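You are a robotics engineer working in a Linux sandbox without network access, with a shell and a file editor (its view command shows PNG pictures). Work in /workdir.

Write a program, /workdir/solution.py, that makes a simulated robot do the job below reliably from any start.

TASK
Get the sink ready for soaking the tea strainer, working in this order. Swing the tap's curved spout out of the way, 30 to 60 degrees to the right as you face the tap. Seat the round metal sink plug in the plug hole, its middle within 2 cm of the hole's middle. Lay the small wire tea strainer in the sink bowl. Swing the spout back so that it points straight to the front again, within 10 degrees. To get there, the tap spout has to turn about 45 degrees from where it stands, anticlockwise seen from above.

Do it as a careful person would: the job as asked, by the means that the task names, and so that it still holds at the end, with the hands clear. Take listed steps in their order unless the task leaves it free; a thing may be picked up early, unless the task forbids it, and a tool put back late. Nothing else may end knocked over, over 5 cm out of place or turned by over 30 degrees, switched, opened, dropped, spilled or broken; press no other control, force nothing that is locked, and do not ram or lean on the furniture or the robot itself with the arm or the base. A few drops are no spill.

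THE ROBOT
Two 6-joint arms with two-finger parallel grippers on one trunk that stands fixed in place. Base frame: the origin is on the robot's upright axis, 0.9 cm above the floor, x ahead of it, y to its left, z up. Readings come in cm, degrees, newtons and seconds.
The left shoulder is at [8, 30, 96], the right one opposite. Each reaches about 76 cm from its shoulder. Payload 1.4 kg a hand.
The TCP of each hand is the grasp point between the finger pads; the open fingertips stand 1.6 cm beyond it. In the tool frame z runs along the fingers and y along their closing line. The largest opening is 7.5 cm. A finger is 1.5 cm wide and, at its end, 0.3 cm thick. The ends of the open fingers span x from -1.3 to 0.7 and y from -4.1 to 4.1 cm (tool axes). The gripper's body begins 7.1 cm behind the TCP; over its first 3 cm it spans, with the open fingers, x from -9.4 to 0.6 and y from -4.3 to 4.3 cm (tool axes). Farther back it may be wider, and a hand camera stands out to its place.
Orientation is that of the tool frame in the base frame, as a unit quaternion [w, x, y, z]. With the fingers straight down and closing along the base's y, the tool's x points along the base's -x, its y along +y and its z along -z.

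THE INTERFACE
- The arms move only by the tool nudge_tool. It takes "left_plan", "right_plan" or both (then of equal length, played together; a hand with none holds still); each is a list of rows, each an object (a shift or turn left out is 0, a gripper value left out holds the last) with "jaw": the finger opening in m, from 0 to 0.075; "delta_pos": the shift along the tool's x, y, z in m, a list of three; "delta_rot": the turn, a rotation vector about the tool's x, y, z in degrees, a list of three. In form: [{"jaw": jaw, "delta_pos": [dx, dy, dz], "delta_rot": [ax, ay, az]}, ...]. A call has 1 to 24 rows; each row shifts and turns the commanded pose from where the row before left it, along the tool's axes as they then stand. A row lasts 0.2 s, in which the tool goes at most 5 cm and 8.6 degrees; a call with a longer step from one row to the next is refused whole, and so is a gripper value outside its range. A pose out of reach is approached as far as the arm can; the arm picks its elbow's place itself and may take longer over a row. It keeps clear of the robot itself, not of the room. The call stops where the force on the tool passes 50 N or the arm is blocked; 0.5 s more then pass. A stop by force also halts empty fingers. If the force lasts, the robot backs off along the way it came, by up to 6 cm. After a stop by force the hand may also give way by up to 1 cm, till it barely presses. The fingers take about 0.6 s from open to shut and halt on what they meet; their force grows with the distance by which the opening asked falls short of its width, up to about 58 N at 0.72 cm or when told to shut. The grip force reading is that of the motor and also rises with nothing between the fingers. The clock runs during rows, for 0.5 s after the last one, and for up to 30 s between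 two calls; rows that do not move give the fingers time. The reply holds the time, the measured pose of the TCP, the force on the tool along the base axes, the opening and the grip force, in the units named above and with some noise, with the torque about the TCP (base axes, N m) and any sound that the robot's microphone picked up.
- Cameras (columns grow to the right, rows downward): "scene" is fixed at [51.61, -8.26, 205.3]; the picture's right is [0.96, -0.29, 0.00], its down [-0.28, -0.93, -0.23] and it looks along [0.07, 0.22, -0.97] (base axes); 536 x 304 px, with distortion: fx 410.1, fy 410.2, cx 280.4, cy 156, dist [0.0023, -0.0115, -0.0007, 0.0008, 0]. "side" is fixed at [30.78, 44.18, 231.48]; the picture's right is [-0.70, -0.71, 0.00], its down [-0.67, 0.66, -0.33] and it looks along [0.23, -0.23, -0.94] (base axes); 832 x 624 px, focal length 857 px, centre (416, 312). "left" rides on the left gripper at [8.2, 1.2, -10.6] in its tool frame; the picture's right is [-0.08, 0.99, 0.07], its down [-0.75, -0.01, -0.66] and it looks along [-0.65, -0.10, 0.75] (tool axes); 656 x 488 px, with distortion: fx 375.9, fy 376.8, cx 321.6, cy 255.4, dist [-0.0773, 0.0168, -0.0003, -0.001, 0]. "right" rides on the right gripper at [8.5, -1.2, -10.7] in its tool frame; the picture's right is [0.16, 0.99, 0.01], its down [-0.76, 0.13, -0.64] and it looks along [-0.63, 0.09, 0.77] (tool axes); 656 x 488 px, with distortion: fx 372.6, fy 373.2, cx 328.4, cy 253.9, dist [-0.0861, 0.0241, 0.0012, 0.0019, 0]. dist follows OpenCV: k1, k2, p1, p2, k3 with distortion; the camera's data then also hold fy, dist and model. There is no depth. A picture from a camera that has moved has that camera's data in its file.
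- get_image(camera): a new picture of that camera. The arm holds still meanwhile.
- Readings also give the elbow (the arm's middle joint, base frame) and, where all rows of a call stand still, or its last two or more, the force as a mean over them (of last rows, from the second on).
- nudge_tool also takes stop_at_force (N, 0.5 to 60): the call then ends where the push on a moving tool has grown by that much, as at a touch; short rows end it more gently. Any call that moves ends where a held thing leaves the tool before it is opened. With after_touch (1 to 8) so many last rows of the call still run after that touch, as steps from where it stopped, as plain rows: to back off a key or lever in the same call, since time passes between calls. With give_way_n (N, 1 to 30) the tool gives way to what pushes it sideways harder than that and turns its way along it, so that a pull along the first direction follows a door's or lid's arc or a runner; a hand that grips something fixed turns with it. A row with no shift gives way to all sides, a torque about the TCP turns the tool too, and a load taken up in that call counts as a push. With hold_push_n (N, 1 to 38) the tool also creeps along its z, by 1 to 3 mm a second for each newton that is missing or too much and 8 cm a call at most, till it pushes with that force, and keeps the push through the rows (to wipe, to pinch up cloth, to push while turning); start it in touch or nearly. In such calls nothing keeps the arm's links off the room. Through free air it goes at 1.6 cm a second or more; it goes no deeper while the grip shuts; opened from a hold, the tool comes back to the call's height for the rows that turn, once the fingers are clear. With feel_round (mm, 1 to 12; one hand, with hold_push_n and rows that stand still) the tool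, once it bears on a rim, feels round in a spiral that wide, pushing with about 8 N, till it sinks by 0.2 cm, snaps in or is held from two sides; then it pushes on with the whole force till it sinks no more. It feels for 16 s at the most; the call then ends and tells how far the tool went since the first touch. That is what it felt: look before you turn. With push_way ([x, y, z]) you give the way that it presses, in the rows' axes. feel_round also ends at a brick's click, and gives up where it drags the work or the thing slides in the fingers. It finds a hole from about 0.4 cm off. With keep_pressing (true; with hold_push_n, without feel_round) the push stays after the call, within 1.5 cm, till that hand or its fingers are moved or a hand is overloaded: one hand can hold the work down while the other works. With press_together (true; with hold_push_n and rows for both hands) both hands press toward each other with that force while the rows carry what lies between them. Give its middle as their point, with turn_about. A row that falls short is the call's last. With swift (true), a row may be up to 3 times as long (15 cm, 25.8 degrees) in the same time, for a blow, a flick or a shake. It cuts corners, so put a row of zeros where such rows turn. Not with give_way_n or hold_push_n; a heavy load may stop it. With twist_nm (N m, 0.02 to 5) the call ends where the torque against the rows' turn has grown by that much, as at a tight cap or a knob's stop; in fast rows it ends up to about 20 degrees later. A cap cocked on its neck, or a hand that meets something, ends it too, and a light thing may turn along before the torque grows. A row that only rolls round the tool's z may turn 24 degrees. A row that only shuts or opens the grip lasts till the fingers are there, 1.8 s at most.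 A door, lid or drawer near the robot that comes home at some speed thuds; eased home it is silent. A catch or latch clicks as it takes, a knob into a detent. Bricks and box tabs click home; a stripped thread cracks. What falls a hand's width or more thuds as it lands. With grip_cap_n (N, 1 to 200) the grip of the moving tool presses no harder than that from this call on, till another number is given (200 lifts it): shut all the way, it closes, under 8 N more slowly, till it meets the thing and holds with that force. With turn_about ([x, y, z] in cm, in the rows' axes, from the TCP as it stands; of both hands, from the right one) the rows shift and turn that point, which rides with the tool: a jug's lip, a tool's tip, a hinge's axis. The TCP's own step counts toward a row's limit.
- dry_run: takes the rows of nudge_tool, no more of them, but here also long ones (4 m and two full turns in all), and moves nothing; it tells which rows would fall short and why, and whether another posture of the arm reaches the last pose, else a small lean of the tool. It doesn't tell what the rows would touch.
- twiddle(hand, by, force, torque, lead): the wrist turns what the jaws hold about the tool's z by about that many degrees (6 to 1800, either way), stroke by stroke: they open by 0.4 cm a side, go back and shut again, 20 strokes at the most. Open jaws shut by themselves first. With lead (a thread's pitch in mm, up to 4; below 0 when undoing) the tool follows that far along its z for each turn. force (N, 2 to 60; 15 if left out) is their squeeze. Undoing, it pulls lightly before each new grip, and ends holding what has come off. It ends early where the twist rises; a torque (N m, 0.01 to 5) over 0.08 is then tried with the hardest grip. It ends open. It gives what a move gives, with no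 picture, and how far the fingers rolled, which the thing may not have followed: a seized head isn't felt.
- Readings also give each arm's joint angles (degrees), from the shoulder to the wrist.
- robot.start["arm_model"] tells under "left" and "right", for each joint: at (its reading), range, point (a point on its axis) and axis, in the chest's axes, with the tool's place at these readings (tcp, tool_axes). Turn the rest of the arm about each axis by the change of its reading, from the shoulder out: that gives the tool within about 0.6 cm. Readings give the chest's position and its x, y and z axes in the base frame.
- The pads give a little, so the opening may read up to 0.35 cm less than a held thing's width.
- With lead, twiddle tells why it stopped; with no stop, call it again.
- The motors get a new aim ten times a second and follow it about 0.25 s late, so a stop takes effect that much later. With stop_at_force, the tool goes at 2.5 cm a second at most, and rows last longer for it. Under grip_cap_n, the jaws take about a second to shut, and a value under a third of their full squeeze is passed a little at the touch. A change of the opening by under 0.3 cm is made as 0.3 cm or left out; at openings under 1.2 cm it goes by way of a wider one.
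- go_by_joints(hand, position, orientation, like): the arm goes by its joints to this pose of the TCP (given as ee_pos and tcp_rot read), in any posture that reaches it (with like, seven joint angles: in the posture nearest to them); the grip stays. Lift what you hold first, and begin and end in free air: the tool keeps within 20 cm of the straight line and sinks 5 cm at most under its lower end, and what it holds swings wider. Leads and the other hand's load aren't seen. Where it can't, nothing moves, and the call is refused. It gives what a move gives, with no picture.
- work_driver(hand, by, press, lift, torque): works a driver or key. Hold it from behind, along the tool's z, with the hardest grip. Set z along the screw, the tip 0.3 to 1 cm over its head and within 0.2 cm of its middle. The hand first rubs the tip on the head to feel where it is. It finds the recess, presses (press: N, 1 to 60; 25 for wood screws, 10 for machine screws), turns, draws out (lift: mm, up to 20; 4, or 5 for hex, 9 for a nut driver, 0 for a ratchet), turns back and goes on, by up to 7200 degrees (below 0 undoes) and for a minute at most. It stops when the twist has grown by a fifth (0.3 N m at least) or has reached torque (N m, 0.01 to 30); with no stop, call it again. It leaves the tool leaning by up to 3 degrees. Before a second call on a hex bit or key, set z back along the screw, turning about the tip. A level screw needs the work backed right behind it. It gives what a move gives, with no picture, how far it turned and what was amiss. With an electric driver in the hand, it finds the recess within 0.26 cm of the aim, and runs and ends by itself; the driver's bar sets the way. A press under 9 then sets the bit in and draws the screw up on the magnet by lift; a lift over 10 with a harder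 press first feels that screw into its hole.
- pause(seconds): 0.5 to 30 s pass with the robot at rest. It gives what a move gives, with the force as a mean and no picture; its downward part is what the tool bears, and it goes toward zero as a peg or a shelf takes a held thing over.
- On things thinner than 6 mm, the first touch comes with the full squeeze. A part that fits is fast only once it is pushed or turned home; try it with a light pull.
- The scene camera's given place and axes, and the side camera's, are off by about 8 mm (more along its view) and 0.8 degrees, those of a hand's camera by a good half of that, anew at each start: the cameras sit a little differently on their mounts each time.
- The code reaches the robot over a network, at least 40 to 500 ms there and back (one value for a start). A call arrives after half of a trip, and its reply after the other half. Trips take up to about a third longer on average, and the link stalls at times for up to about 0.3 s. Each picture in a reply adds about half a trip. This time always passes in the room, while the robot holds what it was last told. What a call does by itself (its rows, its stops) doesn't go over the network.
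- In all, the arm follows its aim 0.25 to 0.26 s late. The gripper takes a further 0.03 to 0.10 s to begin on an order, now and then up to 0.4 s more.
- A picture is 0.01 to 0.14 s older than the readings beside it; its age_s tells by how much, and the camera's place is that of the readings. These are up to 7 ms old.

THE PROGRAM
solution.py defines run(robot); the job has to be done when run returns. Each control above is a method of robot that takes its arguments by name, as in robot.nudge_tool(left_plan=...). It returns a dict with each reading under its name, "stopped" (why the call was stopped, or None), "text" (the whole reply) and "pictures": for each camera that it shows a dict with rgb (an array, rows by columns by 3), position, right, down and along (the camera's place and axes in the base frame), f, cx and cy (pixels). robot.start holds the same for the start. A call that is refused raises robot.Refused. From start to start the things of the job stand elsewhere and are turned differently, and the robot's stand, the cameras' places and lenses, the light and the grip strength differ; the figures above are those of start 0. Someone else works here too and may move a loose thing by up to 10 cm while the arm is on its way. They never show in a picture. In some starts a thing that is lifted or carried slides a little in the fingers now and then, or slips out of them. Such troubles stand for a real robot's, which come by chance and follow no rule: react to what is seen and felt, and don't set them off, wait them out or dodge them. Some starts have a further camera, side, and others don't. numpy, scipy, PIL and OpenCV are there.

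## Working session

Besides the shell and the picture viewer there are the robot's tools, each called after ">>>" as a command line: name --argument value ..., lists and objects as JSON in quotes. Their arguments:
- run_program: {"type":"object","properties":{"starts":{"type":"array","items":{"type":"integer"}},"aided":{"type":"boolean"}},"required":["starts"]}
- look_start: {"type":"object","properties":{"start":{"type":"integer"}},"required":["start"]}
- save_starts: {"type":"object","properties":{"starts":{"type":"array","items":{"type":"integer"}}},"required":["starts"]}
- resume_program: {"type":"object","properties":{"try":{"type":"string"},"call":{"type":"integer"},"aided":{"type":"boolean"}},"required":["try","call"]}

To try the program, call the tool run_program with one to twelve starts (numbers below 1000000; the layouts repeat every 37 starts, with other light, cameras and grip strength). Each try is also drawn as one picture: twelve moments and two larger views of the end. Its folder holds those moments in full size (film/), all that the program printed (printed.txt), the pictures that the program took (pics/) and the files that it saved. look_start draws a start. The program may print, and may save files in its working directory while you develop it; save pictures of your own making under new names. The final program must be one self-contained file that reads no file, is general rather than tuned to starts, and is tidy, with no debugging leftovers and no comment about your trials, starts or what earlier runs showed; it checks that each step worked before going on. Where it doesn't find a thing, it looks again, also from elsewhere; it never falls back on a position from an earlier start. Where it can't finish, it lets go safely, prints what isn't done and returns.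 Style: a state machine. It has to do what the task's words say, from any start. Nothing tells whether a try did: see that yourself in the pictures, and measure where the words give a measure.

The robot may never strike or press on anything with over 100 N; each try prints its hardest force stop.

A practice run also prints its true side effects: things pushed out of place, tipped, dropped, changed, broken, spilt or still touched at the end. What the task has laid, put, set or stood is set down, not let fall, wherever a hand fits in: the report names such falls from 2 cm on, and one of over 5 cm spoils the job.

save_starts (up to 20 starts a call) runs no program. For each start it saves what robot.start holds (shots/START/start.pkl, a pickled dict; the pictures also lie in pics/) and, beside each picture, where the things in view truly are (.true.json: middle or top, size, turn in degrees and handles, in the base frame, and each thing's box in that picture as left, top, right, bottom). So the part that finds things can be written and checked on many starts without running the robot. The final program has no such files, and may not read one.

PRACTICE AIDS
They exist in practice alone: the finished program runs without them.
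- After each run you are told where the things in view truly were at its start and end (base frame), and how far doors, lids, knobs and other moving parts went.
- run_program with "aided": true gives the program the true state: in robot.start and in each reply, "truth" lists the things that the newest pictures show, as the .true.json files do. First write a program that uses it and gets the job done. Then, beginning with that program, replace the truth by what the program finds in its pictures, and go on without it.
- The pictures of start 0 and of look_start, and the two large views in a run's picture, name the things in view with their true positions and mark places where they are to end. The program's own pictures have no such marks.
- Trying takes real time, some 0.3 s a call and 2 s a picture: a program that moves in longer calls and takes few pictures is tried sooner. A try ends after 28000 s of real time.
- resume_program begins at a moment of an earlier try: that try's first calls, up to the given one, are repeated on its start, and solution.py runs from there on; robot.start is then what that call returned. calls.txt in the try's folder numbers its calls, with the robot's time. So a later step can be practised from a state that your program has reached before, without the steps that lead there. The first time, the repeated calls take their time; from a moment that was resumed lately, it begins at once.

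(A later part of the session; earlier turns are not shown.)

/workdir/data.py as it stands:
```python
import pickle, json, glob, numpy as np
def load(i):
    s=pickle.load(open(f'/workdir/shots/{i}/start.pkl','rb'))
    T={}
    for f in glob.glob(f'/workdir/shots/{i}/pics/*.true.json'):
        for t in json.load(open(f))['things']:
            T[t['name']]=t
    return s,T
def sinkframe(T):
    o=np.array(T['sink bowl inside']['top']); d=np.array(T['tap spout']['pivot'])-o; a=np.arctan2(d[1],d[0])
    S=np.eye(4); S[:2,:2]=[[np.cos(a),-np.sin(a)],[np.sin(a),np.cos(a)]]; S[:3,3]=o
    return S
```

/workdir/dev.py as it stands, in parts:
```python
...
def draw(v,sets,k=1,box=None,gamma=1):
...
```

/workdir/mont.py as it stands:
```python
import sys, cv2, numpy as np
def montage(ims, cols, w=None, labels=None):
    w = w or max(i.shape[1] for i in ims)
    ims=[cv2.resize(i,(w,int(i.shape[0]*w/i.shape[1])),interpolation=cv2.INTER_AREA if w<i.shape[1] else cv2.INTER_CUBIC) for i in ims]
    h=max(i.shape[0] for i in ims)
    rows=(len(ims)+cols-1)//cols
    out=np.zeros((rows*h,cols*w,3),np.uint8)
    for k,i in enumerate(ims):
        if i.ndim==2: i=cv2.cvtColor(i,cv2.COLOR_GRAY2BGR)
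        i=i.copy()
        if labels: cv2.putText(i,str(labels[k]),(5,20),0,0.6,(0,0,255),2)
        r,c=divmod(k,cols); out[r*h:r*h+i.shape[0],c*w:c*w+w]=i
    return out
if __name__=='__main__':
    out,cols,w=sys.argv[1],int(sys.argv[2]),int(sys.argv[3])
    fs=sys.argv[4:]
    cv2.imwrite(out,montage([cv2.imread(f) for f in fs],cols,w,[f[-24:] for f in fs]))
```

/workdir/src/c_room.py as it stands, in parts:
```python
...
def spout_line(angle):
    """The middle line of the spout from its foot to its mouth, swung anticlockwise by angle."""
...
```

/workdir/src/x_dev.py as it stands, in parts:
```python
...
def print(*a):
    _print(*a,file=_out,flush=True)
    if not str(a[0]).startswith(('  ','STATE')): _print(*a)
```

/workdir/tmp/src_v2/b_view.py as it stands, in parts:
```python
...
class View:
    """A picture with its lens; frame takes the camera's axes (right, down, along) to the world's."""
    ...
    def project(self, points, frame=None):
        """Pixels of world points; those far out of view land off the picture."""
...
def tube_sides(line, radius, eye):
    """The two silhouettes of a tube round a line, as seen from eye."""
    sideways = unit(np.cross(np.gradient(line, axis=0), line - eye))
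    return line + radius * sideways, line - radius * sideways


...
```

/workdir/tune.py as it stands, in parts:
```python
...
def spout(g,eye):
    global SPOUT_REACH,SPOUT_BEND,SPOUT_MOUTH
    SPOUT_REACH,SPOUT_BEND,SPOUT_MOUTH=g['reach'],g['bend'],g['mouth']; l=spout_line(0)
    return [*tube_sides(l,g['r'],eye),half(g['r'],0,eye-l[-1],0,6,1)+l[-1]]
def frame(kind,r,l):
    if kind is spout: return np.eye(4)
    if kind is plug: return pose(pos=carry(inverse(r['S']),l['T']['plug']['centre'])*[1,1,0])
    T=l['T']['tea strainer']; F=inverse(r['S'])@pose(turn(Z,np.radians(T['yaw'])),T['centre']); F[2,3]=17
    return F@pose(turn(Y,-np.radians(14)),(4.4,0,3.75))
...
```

>>> run_program --starts '[3,31,11,12,15,16,17,18,20,26,27,29]' --aided true

```text
start 3: the program ran to its end; ended at 199 s after 82 calls; force stops 0; side effects: none; picture: runs/021_start3/film.png
truly, at the start (base frame, cm): tap spout middle [75.1, -56.3, 117.6], turned to 0.0 degrees (shut 0.0, open 60.0); plug middle [79.6, -33.9, 74.7], turned 170.0 degrees; kitchen sink plug hole top [66.7, -46.6, 73.4], turned -139.0 degrees; tea strainer middle [32.2, -72.9, 92.7], turned -98.0 degrees; sink bowl inside top [64.8, -44.4, 73.4], turned -139.0 degrees
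truly, at the end (base frame, cm): tap spout middle [75.0, -56.3, 117.6], turned to 0.3 degrees (shut 0.0, open 60.0); plug middle [66.8, -47.5, 74.7], turned -168.0 degrees; kitchen sink plug hole top [66.7, -46.6, 73.4], turned -139.0 degrees; tea strainer middle [58.2, -55.0, 75.8], turned -49.0 degrees; sink bowl inside top [64.8, -44.4, 73.4], turned -139.0 degrees
truly, parts that move: tap spout turns from 0 (shut) to 60 (open) degrees: 0 at the start, -0.6 to 44.8 on the way, 0.3 at the end; tap lever turns from 0 (shut) to 40 (open) degrees: 0 at the start, 0 to 0 on the way, 0 at the end; left sink unit sink cupboard door turns from 0 (shut) to 94 (open) degrees: 0 at the start, 0 to 0 on the way, 0 at the end; right sink unit sink cupboard door turns from 0 (shut) to 94 (open) degrees: 0 at the start, 0 to 0 on the way, 0 at the end
Setback in take_plug: no arm reaches the plug
Done.

start 31: the program ran to its end; ended at 208 s after 80 calls; force stops 0; side effects: none; picture: runs/021_start31/film.png
truly, at the start (base frame, cm): tap spout middle [78.7, 14.4, 119.1], turned to 0.0 degrees (shut 0.0, open 60.0); plug middle [68.2, 27.8, 76.2], turned 151.0 degrees; kitchen sink plug hole top [66.0, 14.7, 74.9], turned -91.0 degrees; tea strainer middle [56.1, -19.3, 94.2], turned 26.0 degrees; sink bowl inside top [63.0, 14.8, 74.9], turned -91.0 degrees; sponge middle [43.1, -28.7, 93.5]; dish brush middle [47.6, -44.7, 93.9], turned 21.0 degrees; dish cloth middle [50.4, -72.9, 92.0], its own corners [[34.2, -57.7, 92.0], [35.3, -88.0, 92.0], [65.7, -87.4, 92.0], [64.6, -57.2, 92.0]], 100% lying open; top sink unit drawer middle [54.2, -63.0, 79.5], slid to 0.0 (shut 0.0, open 47.5)
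truly, at the end (base frame, cm): tap spout middle [78.7, 14.4, 119.1], turned to 0.4 degrees (shut 0.0, open 60.0); plug middle [65.8, 14.8, 76.3], turned 164.0 degrees; kitchen sink plug hole top [66.0, 14.7, 74.9], turned -91.0 degrees; tea strainer middle [56.5, 7.3, 77.3], turned 82.0 degrees; sink bowl inside top [63.0, 14.8, 74.9], turned -91.0 degrees; sponge middle [43.1, -28.7, 93.5]; dish brush middle [47.6, -44.7, 93.9], turned 21.0 degrees
truly, parts that move: tap spout turns from 0 (shut) to 60 (open) degrees: 0 at the start, -0.4 to 45 on the way, 0.4 at the end; top sink unit drawer slides from 0 (shut) to 475 (open) mm: 0 at the start, 0 to 0 on the way, 0 at the end; tap lever turns from 0 (shut) to 40 (open) degrees: 0 at the start, 0 to 0 on the way, 0 at the end; right sink unit sink cupboard door turns from 0 (shut) to 94 (open) degrees: 0 at the start, 0 to 0 on the way, 0 at the end
Done.

start 11: the program ran to its end; ended at 198 s after 83 calls; force stops 0; side effects: none; picture: runs/021_start11/film.png
truly, at the start (base frame, cm): tap spout middle [76.6, 18.1, 118.7], turned to 0.0 degrees (shut 0.0, open 60.0); plug middle [64.4, 26.3, 75.8], turned -46.0 degrees; kitchen sink plug hole top [63.9, 17.8, 74.5], turned -89.0 degrees; tea strainer middle [63.4, -25.3, 93.8], turned -111.0 degrees; sink bowl inside top [60.9, 17.7, 74.5], turned -89.0 degrees; sponge middle [43.0, -27.6, 93.1]; dish brush middle [59.4, -42.9, 93.4], turned 9.0 degrees; dish cloth middle [52.4, -70.4, 91.5], its own corners [[35.5, -56.1, 91.6], [38.0, -86.2, 91.6], [68.3, -84.3, 91.6], [65.8, -54.1, 91.6]], 100% lying open; top sink unit drawer middle [55.7, -60.4, 79.1], slid to 0.0 (shut 0.0, open 47.5)
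truly, at the end (base frame, cm): tap spout middle [76.6, 18.0, 118.7], turned to 0.5 degrees (shut 0.0, open 60.0); plug middle [63.9, 17.7, 75.8], turned -76.0 degrees; kitchen sink plug hole top [63.9, 17.8, 74.5], turned -89.0 degrees; tea strainer middle [51.8, 16.8, 76.8], turned -99.0 degrees; sink bowl inside top [60.9, 17.7, 74.5], turned -89.0 degrees; sponge middle [43.0, -27.6, 93.1]
truly, parts that move: tap spout turns from 0 (shut) to 60 (open) degrees: 0 at the start, 0 to 44.1 on the way, 0.5 at the end; top sink unit drawer slides from 0 (shut) to 475 (open) mm: 0 at the start, 0 to 0 on the way, 0 at the end; tap lever turns from 0 (shut) to 40 (open) degrees: 0 at the start, 0 to 0 on the way, 0 at the end; right sink unit sink cupboard door turns from 0 (shut) to 94 (open) degrees: 0 at the start, 0 to 0 on the way, 0 at the end; left sink unit sink cupboard door turns from 0 (shut) to 94 (open) degrees: 0 at the start, 0 to 0 on the way, 0 at the end
Done.

start 12: the program ran to its end; ended at 251 s after 95 calls; force stops 0; side effects: none; picture: runs/021_start12/film.png
truly, at the start (base frame, cm): tap spout middle [79.1, 30.0, 119.0], turned to 0.0 degrees (shut 0.0, open 60.0); plug middle [55.5, 39.5, 76.1], turned 7.0 degrees; kitchen sink plug hole top [66.4, 29.4, 74.8], turned -88.0 degrees; tea strainer middle [62.1, -6.6, 94.2], turned 102.0 degrees; sink bowl inside top [63.4, 29.3, 74.8], turned -88.0 degrees; sponge middle [49.2, -22.7, 93.4]; dish cloth middle [56.8, -59.1, 91.9], its own corners [[39.6, -45.1, 91.9], [42.8, -75.2, 91.9], [73.1, -72.5, 91.9], [69.9, -42.5, 91.9]], 100% lying open; dish brush middle [60.3, -32.2, 93.8], turned 14.0 degrees; top sink unit drawer middle [59.9, -48.9, 79.5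], slid to 0.0 (shut 0.0, open 47.5)
truly, at the end (base frame, cm): tap spout middle [79.1, 30.0, 119.0], turned to 0.1 degrees (shut 0.0, open 60.0); plug middle [66.3, 29.2, 76.2], turned -88.0 degrees; kitchen sink plug hole top [66.4, 29.4, 74.8], turned -88.0 degrees; tea strainer middle [58.1, 32.8, 77.2], turned -131.0 degrees; sink bowl inside top [63.4, 29.3, 74.8], turned -88.0 degrees; sponge middle [49.2, -22.7, 93.4]; dish brush middle [60.3, -32.2, 93.8], turned 14.0 degrees
truly, parts that move: tap spout turns from 0 (shut) to 60 (open) degrees: 0 at the start, -0.3 to 45.3 on the way, 0.1 at the end; top sink unit drawer slides from 0 (shut) to 475 (open) mm: 0 at the start, 0 to 0 on the way, 0 at the end; tap lever turns from 0 (shut) to 40 (open) degrees: 0 at the start, 0 to 0 on the way, 0 at the end; left sink unit sink cupboard door turns from 0 (shut) to 94 (open) degrees: 0 at the start, 0 to 0 on the way, 0 at the end
Setback in take_strainer: the fingers missed the strainer
Done.

start 15: the program ran to its end; ended at 311 s after 115 calls; force stops 0; side effects: none; picture: runs/021_start15/film.png
truly, at the start (base frame, cm): tap spout middle [79.8, 20.5, 118.5], turned to 0.0 degrees (shut 0.0, open 60.0); plug middle [52.2, 36.5, 75.7], turned -114.0 degrees; kitchen sink plug hole top [67.1, 20.1, 74.3], turned -88.0 degrees; tea strainer middle [64.4, -23.1, 93.7], turned 23.0 degrees; sink bowl inside top [64.1, 20.0, 74.3], turned -88.0 degrees; sponge middle [45.9, -30.1, 92.9]; dish brush middle [56.8, -39.3, 93.3], turned 22.0 degrees; dish cloth middle [56.4, -68.2, 91.4], its own corners [[39.4, -54.0, 91.4], [42.2, -84.2, 91.4], [72.5, -81.9, 91.4], [69.7, -51.8, 91.4]], 100% lying open
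truly, at the end (base frame, cm): tap spout middle [79.8, 20.5, 118.5], turned to 0.3 degrees (shut 0.0, open 60.0); plug middle [67.5, 20.0, 75.8], turned 79.0 degrees; kitchen sink plug hole top [67.1, 20.1, 74.3], turned -88.0 degrees; tea strainer middle [56.4, 12.0, 76.7], turned -89.0 degrees; sink bowl inside top [64.1, 20.0, 74.3], turned -88.0 degrees; sponge middle [45.9, -30.1, 92.9]; dish brush middle [56.8, -39.3, 93.3], turned 22.0 degrees
truly, parts that move: tap spout turns from 0 (shut) to 60 (open) degrees: 0 at the start, -4.5 to 45.1 on the way, 0.3 at the end; tap lever turns from 0 (shut) to 40 (open) degrees: 0 at the start, 0 to 0 on the way, 0 at the end; left sink unit sink cupboard door turns from 0 (shut) to 94 (open) degrees: 0 at the start, 0 to 0 on the way, 0 at the end
Done.

start 16: the program ran to its end; ended at 322 s after 108 calls; force stops 0; side effects: none; picture: runs/021_start16/film.png
truly, at the start (base frame, cm): tap spout middle [80.5, 21.7, 118.7], turned to 0.0 degrees (shut 0.0, open 60.0); plug middle [62.3, 27.3, 75.8], turned 172.0 degrees; kitchen sink plug hole top [67.8, 22.2, 74.4], turned -92.0 degrees; tea strainer middle [61.5, -21.2, 93.8], turned 150.0 degrees; sink bowl inside top [64.8, 22.3, 74.4], turned -92.0 degrees; sponge middle [49.5, -25.2, 93.1]; dish cloth middle [51.2, -65.3, 91.5], its own corners [[35.1, -49.9, 91.5], [35.9, -80.2, 91.6], [66.3, -80.0, 91.5], [65.5, -49.8, 91.5]], 100% lying open; dish brush middle [57.0, -36.7, 93.4], turned 32.0 degrees; top sink unit drawer middle [55.1, -55.4, 79.1], slid to 0.0 (shut 0.0, open 47.5)
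truly, at the end (base frame, cm): tap spout middle [80.5, 21.7, 118.7], turned to -0.1 degrees (shut 0.0, open 60.0); plug middle [67.7, 22.3, 75.8], turned 112.0 degrees; kitchen sink plug hole top [67.8, 22.2, 74.4], turned -92.0 degrees; tea strainer middle [59.6, 31.2, 76.8], turned 68.0 degrees; sink bowl inside top [64.8, 22.3, 74.4], turned -92.0 degrees; sponge middle [49.5, -25.2, 93.1]; dish brush middle [57.0, -36.7, 93.4], turned 32.0 degrees
truly, parts that move: tap spout turns from 0 (shut) to 60 (open) degrees: 0 at the start, -0.1 to 44.4 on the way, -0.1 at the end; top sink unit drawer slides from 0 (shut) to 475 (open) mm: 0 at the start, 0 to 0 on the way, 0 at the end; tap lever turns from 0 (shut) to 40 (open) degrees: 0 at the start, 0 to 0 on the way, 0 at the end; left sink unit sink cupboard door turns from 0 (shut) to 94 (open) degrees: 0 at the start, 0 to 0 on the way, 0 at the end
Done.

start 17: the program ran to its end; ended at 211 s after 77 calls; force stops 0; side effects: none; picture: runs/021_start17/film.png
truly, at the start (base frame, cm): tap spout middle [76.7, 19.6, 118.3], turned to 0.0 degrees (shut 0.0, open 60.0); plug middle [64.9, 37.6, 75.4], turned -47.0 degrees; kitchen sink plug hole top [64.0, 19.7, 74.1], turned -90.0 degrees; tea strainer middle [60.9, -19.0, 93.5], turned -28.0 degrees; sink bowl inside top [61.0, 19.7, 74.1], turned -90.0 degrees; sponge middle [37.3, -29.8, 92.7]; dish brush middle [53.0, -44.5, 93.1], turned -18.0 degrees; dish cloth middle [50.3, -68.3, 91.2], its own corners [[33.8, -53.5, 91.2], [35.5, -83.7, 91.2], [65.9, -82.5, 91.2], [64.1, -52.3, 91.2]], 100% lying open; tap lever middle [84.5, 13.6, 98.3], turned to 0.0 degrees (shut 0.0, open 40.0); top sink unit drawer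 middle [53.9, -58.3, 78.8], slid to 0.0 (shut 0.0, open 47.5)
truly, at the end (base frame, cm): tap spout middle [76.7, 19.5, 118.3], turned to 1.1 degrees (shut 0.0, open 60.0); plug middle [64.3, 19.8, 75.4], turned -65.0 degrees; kitchen sink plug hole top [64.0, 19.7, 74.1], turned -90.0 degrees; tea strainer middle [62.5, 6.4, 76.5], turned 8.0 degrees; sink bowl inside top [61.0, 19.7, 74.1], turned -90.0 degrees; sponge middle [37.3, -29.8, 92.7]; dish brush middle [53.0, -44.5, 93.1], turned -18.0 degrees
truly, parts that move: tap spout turns from 0 (shut) to 60 (open) degrees: 0 at the start, -0.1 to 45.3 on the way, 1.1 at the end; tap lever turns from 0 (shut) to 40 (open) degrees: 0 at the start, 0 to 0 on the way, 0 at the end; top sink unit drawer slides from 0 (shut) to 475 (open) mm: 0 at the start, 0 to 0 on the way, 0 at the end; left sink unit sink cupboard door turns from 0 (shut) to 94 (open) degrees: 0 at the start, 0 to 0 on the way, 0 at the end
Done.

start 18: the program ran to its end; ended at 251 s after 91 calls; force stops 0; side effects: none; picture: runs/021_start18/film.png
truly, at the start (base frame, cm): tap spout middle [81.5, 15.5, 117.4], turned to 0.0 degrees (shut 0.0, open 60.0); plug middle [64.1, 29.1, 74.5], turned -45.0 degrees; kitchen sink plug hole top [68.9, 16.8, 73.2], turned -96.0 degrees; tea strainer middle [61.9, -24.3, 92.5], turned -22.0 degrees; sink bowl inside top [65.9, 17.1, 73.2], turned -96.0 degrees; sponge middle [49.4, -30.0, 91.8]; dish brush middle [54.0, -44.8, 92.1], turned -23.0 degrees; dish cloth middle [46.4, -69.3, 90.2], its own corners [[31.4, -53.0, 90.2], [30.1, -83.2, 90.3], [60.5, -85.1, 90.2], [61.8, -54.8, 90.2]], 100% lying open; top sink unit drawer middle [50.9, -59.8,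 77.8], slid to 0.0 (shut 0.0, open 47.5)
truly, at the end (base frame, cm): tap spout middle [81.5, 15.1, 117.4], turned to 2.7 degrees (shut 0.0, open 60.0); plug middle [69.0, 16.8, 74.5], turned -129.0 degrees; kitchen sink plug hole top [68.9, 16.8, 73.2], turned -96.0 degrees; tea strainer middle [60.9, 4.6, 75.5], turned 21.0 degrees; sink bowl inside top [65.9, 17.1, 73.2], turned -96.0 degrees; sponge middle [49.4, -30.0, 91.8]
truly, parts that move: tap spout turns from 0 (shut) to 60 (open) degrees: 0 at the start, -0.5 to 43.3 on the way, 2.7 at the end; top sink unit drawer slides from 0 (shut) to 475 (open) mm: 0 at the start, 0 to 0 on the way, 0 at the end; tap lever turns from 0 (shut) to 40 (open) degrees: 0 at the start, 0 to 0 on the way, 0 at the end; left sink unit sink cupboard door turns from 0 (shut) to 94 (open) degrees: 0 at the start, 0 to 0 on the way, 0 at the end
Setback in take_strainer: the strainer does not show where it was
Done.

start 20: the program ran to its end; ended at 197 s after 79 calls; force stops 0; side effects: none; picture: runs/021_start20/film.png
truly, at the start (base frame, cm): tap spout middle [74.6, 52.2, 118.8], turned to 0.0 degrees (shut 0.0, open 60.0); plug middle [63.4, 48.0, 76.0], turned -156.0 degrees; kitchen sink plug hole top [61.9, 51.3, 74.6], turned -86.0 degrees; tea strainer middle [62.6, 15.3, 94.0], turned 132.0 degrees; sink bowl inside top [58.9, 51.0, 74.6], turned -86.0 degrees; sponge middle [43.5, 6.9, 93.2]; dish cloth middle [55.3, -37.5, 91.7], its own corners [[37.6, -24.1, 91.7], [41.7, -54.0, 91.7], [71.9, -50.4, 91.7], [67.8, -20.5, 91.7]], 100% lying open
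truly, at the end (base frame, cm): tap spout middle [74.6, 52.1, 118.8], turned to 1.2 degrees (shut 0.0, open 60.0); plug middle [61.6, 51.1, 76.0], turned -163.0 degrees; kitchen sink plug hole top [61.9, 51.3, 74.6], turned -86.0 degrees; tea strainer middle [62.2, 42.0, 77.0], turned -165.0 degrees; sink bowl inside top [58.9, 51.0, 74.6], turned -86.0 degrees; dish cloth middle [55.3, -37.5, 91.7], its own corners [[37.6, -24.1, 91.7], [41.7, -54.0, 91.7], [71.9, -50.4, 91.7], [67.8, -20.5, 91.7]], 100% lying open; sponge middle [43.5, 6.9, 93.2]
truly, parts that move: tap spout turns from 0 (shut) to 60 (open) degrees: 0 at the start, -0.1 to 42.3 on the way, 1.2 at the end; tap lever turns from 0 (shut) to 40 (open) degrees: 0 at the start, 0 to 0 on the way, 0 at the end; top sink unit drawer slides from 0 (shut) to 475 (open) mm: 0 at the start, 0 to 0 on the way, 0 at the end
Done.

start 26: the program ran to its end; ended at 258 s after 93 calls; force stops 0; side effects: none; picture: runs/021_start26/film.png
truly, at the start (base frame, cm): tap spout middle [76.0, 18.1, 118.3], turned to 0.0 degrees (shut 0.0, open 60.0); plug middle [57.5, 35.4, 75.4], turned -161.0 degrees; kitchen sink plug hole top [63.3, 17.9, 74.1], turned -89.0 degrees; tea strainer middle [57.3, -15.8, 93.4], turned -40.0 degrees; sink bowl inside top [60.3, 17.8, 74.1], turned -89.0 degrees; sponge middle [43.4, -26.5, 92.7]; dish brush middle [53.8, -47.8, 93.0], turned -11.0 degrees; dish cloth middle [51.1, -70.3, 91.1], its own corners [[34.3, -55.8, 91.2], [36.6, -86.0, 91.2], [67.0, -84.2, 91.2], [64.7, -54.1, 91.2]], 100% lying open; top sink unit drawer middle [54.5, -60.3, 78.7], slid to 0.0 (shut 0.0, open 47.5)
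truly, at the end (base frame, cm): tap spout middle [76.0, 18.2, 118.3], turned to -0.9 degrees (shut 0.0, open 60.0); plug middle [63.6, 17.5, 75.4], turned 46.0 degrees; kitchen sink plug hole top [63.3, 17.9, 74.1], turned -89.0 degrees; tea strainer middle [50.7, 11.8, 76.4], turned 62.0 degrees; sink bowl inside top [60.3, 17.8, 74.1], turned -89.0 degrees; sponge middle [43.4, -26.5, 92.7]
truly, parts that move: tap spout turns from 0 (shut) to 60 (open) degrees: 0 at the start, -1.6 to 45.3 on the way, -0.9 at the end; top sink unit drawer slides from 0 (shut) to 475 (open) mm: 0 at the start, 0 to 0 on the way, 0 at the end; tap lever turns from 0 (shut) to 40 (open) degrees: 0 at the start, 0 to 0 on the way, 0 at the end; left sink unit sink cupboard door turns from 0 (shut) to 94 (open) degrees: 0 at the start, 0 to 0 on the way, 0 at the end
Setback in take_strainer: the strainer does not show where it was
Done.

start 27: the program ran to its end; ended at 224 s after 89 calls; force stops 0; side effects: none; picture: runs/021_start27/film.png
truly, at the start (base frame, cm): tap spout middle [79.1, 29.7, 117.4], turned to 0.0 degrees (shut 0.0, open 60.0); plug middle [70.5, 36.0, 74.5], turned -105.0 degrees; kitchen sink plug hole top [66.4, 28.2, 73.2], turned -83.0 degrees; tea strainer middle [60.6, -10.9, 92.5], turned 109.0 degrees; sink bowl inside top [63.5, 27.8, 73.2], turned -83.0 degrees; sponge middle [47.4, -24.9, 91.8]; tap lever middle [87.5, 24.7, 97.4], turned to 0.0 degrees (shut 0.0, open 40.0); top sink unit drawer middle [66.0, -50.4, 77.8], slid to 0.0 (shut 0.0, open 47.5)
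truly, at the end (base frame, cm): tap spout middle [79.1, 29.6, 117.4], turned to 0.8 degrees (shut 0.0, open 60.0); plug middle [66.1, 28.1, 74.5], turned -129.0 degrees; kitchen sink plug hole top [66.4, 28.2, 73.2], turned -83.0 degrees; tea strainer middle [61.5, 40.6, 75.6], turned -140.0 degrees; sink bowl inside top [63.5, 27.8, 73.2], turned -83.0 degrees; sponge middle [47.4, -24.9, 91.8]
truly, parts that move: tap spout turns from 0 (shut) to 60 (open) degrees: 0 at the start, 0 to 45.1 on the way, 0.8 at the end; tap lever turns from 0 (shut) to 40 (open) degrees: 0 at the start, 0 to 0 on the way, 0 at the end; top sink unit drawer slides from 0 (shut) to 475 (open) mm: 0 at the start, 0 to 0 on the way, 0 at the end
Setback in take_plug: the fingers missed the plug
Done.

start 29: the program ran to its end; ended at 268 s after 100 calls; force stops 0; side effects: none; picture: runs/021_start29/film.png
truly, at the start (base frame, cm): tap spout middle [77.1, 14.7, 118.6], turned to 0.0 degrees (shut 0.0, open 60.0); plug middle [60.1, 17.9, 75.7], turned -65.0 degrees; kitchen sink plug hole top [64.4, 14.7, 74.3], turned -90.0 degrees; tea strainer middle [64.3, -19.3, 93.8], turned -120.0 degrees; sink bowl inside top [61.4, 14.7, 74.3], turned -90.0 degrees; sponge middle [48.4, -31.4, 93.0]; dish brush middle [50.4, -42.7, 93.3], turned 38.0 degrees; dish cloth middle [51.3, -73.4, 91.4], its own corners [[34.7, -58.7, 91.4], [36.7, -88.9, 91.4], [67.0, -87.5, 91.4], [65.1, -57.3, 91.4]], 100% lying open; top sink unit drawer middle [54.8, -63.4, 79.0], slid to 0.0 (shut 0.0, open 47.5)
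truly, at the end (base frame, cm): tap spout middle [77.1, 14.7, 118.6], turned to 0.3 degrees (shut 0.0, open 60.0); plug middle [64.4, 14.5, 75.7], turned -28.0 degrees; kitchen sink plug hole top [64.4, 14.7, 74.3], turned -90.0 degrees; tea strainer middle [62.0, 2.7, 76.7], turned -161.0 degrees; sink bowl inside top [61.4, 14.7, 74.3], turned -90.0 degrees; sponge middle [48.4, -31.4, 93.0]; dish brush middle [50.4, -42.7, 93.3], turned 38.0 degrees
truly, parts that move: tap spout turns from 0 (shut) to 60 (open) degrees: 0 at the start, -4.7 to 43 on the way, 0.3 at the end; top sink unit drawer slides from 0 (shut) to 475 (open) mm: 0 at the start, 0 to 0 on the way, 0 at the end; tap lever turns from 0 (shut) to 40 (open) degrees: 0 at the start, 0 to 0 on the way, 0 at the end; right sink unit sink cupboard door turns from 0 (shut) to 94 (open) degrees: 0 at the start, 0 to 0 on the way, 0 at the end
Done.
```

```bash
cd /workdir && python chk.py 021 | cut -c1-330
```

```text
11 KAApTSpstLscBB sink 0.92 look>=0.38 cl 1.9 L glide F 16 L settle w 2.21 1.91 1.75 2.21
     plug 80 71 63 62 49; str 57 74 62; fit 46(0.9); spout 29 37 51 21;
12 KAApTSpst!stLscBB sink 0.96 look>=0.55 cl 1.5 t settle F 14 S settle w 2.25 2.0 1.47 0.85 2.23
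     plug 83 76 53 64 60; str 67 74 64 72; fit 38 46; spout 43 66 47 21;
15 KAApTSpstLstLscBBB sink 1.20 look>=0.57 cl 0.4 B glide F 15 B settle w 2.22 2.03 1.74 1.73 2.23 2.18
     plug 43(42.9) 86 60 68 38 72 68 62; str 77 85 57 63; fit 60 58; spout 30(4.5) 45 63 25(5.6) 54;
16 KAApTSpstLstLscBB sink 1.18 look>=0.45 cl 2.4 B release F 17 A glide w 2.22 1.95 1.72 1.72 2.26
     plug 85 77 50 68 63; str 61 75 78 74; fit 72 50(0.7); spout 45 38 25 34;
17 KAApTSpstLscBB sink 0.87 look>=0.48 cl 0.7 L release F 14 T settle w 2.21 2.02 1.74 2.27
     plug 85 82 54 77 80; str 67 77 54; fit 57; spout 38 51 39 25;
18 KAApTSpst!stLscBB sink 0.97 look>=0.51 cl 0.8 L release F 16 A settle w 2.18 1.96 0.42 2.29
     plug 82 78 67 60 76; str 68 78 73 56; fit 32 31(0.7); spout 42 52 38 24;
20 KAApTSpstLscBB sink 0.82 look>=0.48 cl 1.1 A release F 12 A settle w 2.18 2.0 1.73 2.2
     plug 90 88 71 64 53; str 67 81 62; fit 58; spout 59 58 56 47;
26 KAApTSpst!stLscBB sink 1.05 look>=0.47 cl 1.2 L release F 16 L settle w 2.27 1.89 0.35 2.24
     plug 77 81 57 63 73; str 86 83 76 67; fit 32 32; spout 26 53 47 30;
27 KAApT!pTSpstLscBB sink 0.94 look>=0.47 cl 1.9 L glide F 18 A glide w 2.2 0.0 1.92 0.64 2.26
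     plug 76 75 82 80 74 70 76; str 49 65 59; fit 39; spout 17(3.5) 58 49 30;
29 KAApTSpstLscBBB sink 1.17 look>=0.35 cl 0.5 B settle F 13 A glide w 2.2 1.98 1.7 2.2 2.2
     plug 78 86 70 66 48; str 70(0.8) 75(0.8) 64; fit 47(0.7); spout 54 54 58 16(4.4) 52;
3 KAApT!pTSpstLscBB sink 0.81 look>=0.00 cl -0.2 T settle F 12 B settle w 2.19 2.07 1.73 2.16
     plug 69 67 67 59 66 59; str 55 70 64; fit 57; spout 34 48 27 42;
31 KAApTSpstLscBB sink 0.73 look>=0.34 cl 1.2 L release F 14 S travel w 2.23 2.01 0.53 2.24
     plug 71 77 71 57 74; str 70 73 65; fit 41; spout 25 45 62 52;
```

```bash
cd /workdir; export OMP_NUM_THREADS=1 OPENBLAS_NUM_THREADS=1 && cat > t24.py <<'E'
from dev import *
D=[]
for d in sorted(glob.glob('runs/01[59]_*')+glob.glob('runs/02[0-9]_*')):
    try: L=pickle.load(open(d+'/log.pkl','rb'))
    except Exception: continue
    for i,l in enumerate(L):
        f=[x for x in l['found'] if x[0]=='spout']
        if f and l['S'] is not None: D.append(dict(d=d[5:],i=i,pic=l['pic'],frame=l['true']@l['cam'],cam=l['cam'],w=l['w'],t=l['T']['tap spout']['now'],f=np.degrees(f[0][1]),s=f[0][2]))
pickle.dump(D,open('tmp/spout.pkl','wb')); e=np.array([x['f']-x['t'] for x in D]); print(len(D),e.std(),np.sort(e)[:6],np.sort(e)[-8:])
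ims=[]
for k in np.argsort(-np.abs(e))[:6]:
    x=D[k]; v=View(x['pic']); v.frame=x['frame']; eye=v.frame[:3,3]; c=v.project(spout_line(0)[21:]).mean(0); print(x['d'],x['i'],x['t'],x['f'],eye)
    ims.append(draw(v,[(np.concatenate(tube_sides(spout_line(np.radians(a))[::2],1.05,eye)),col) for a,col in ((x['t'],(0,255,0)),(x['f'],(0,0,255)))],1,(*(c-150),*(c+150)),.8))
cv2.imwrite('tmp/m.png',montage(ims,3))
E
python t24.py
```

```text
133 1.1110370387555943 [-5.6 -4.5 -4.4 -4.  -4.  -3. ] [1.  1.  1.  1.2 1.6 1.6 1.6 3.5]
021_start15 22 0.1 -5.5 [-28.02   6.94  46.03]
021_start15 1 0.0 -4.5 [-30.57   3.53  46.26]
021_start29 16 -1.6 -6.000000000000001 [-25.8    5.21  42.53]
020_start10 1 0.0 -4.0 [-30.92   3.29  47.86]
020_start6 1 0.0 -4.0 [-33.96   4.44  43.66]
021_start27 1 0.0 3.5 [-25.15   4.19  43.86]
```

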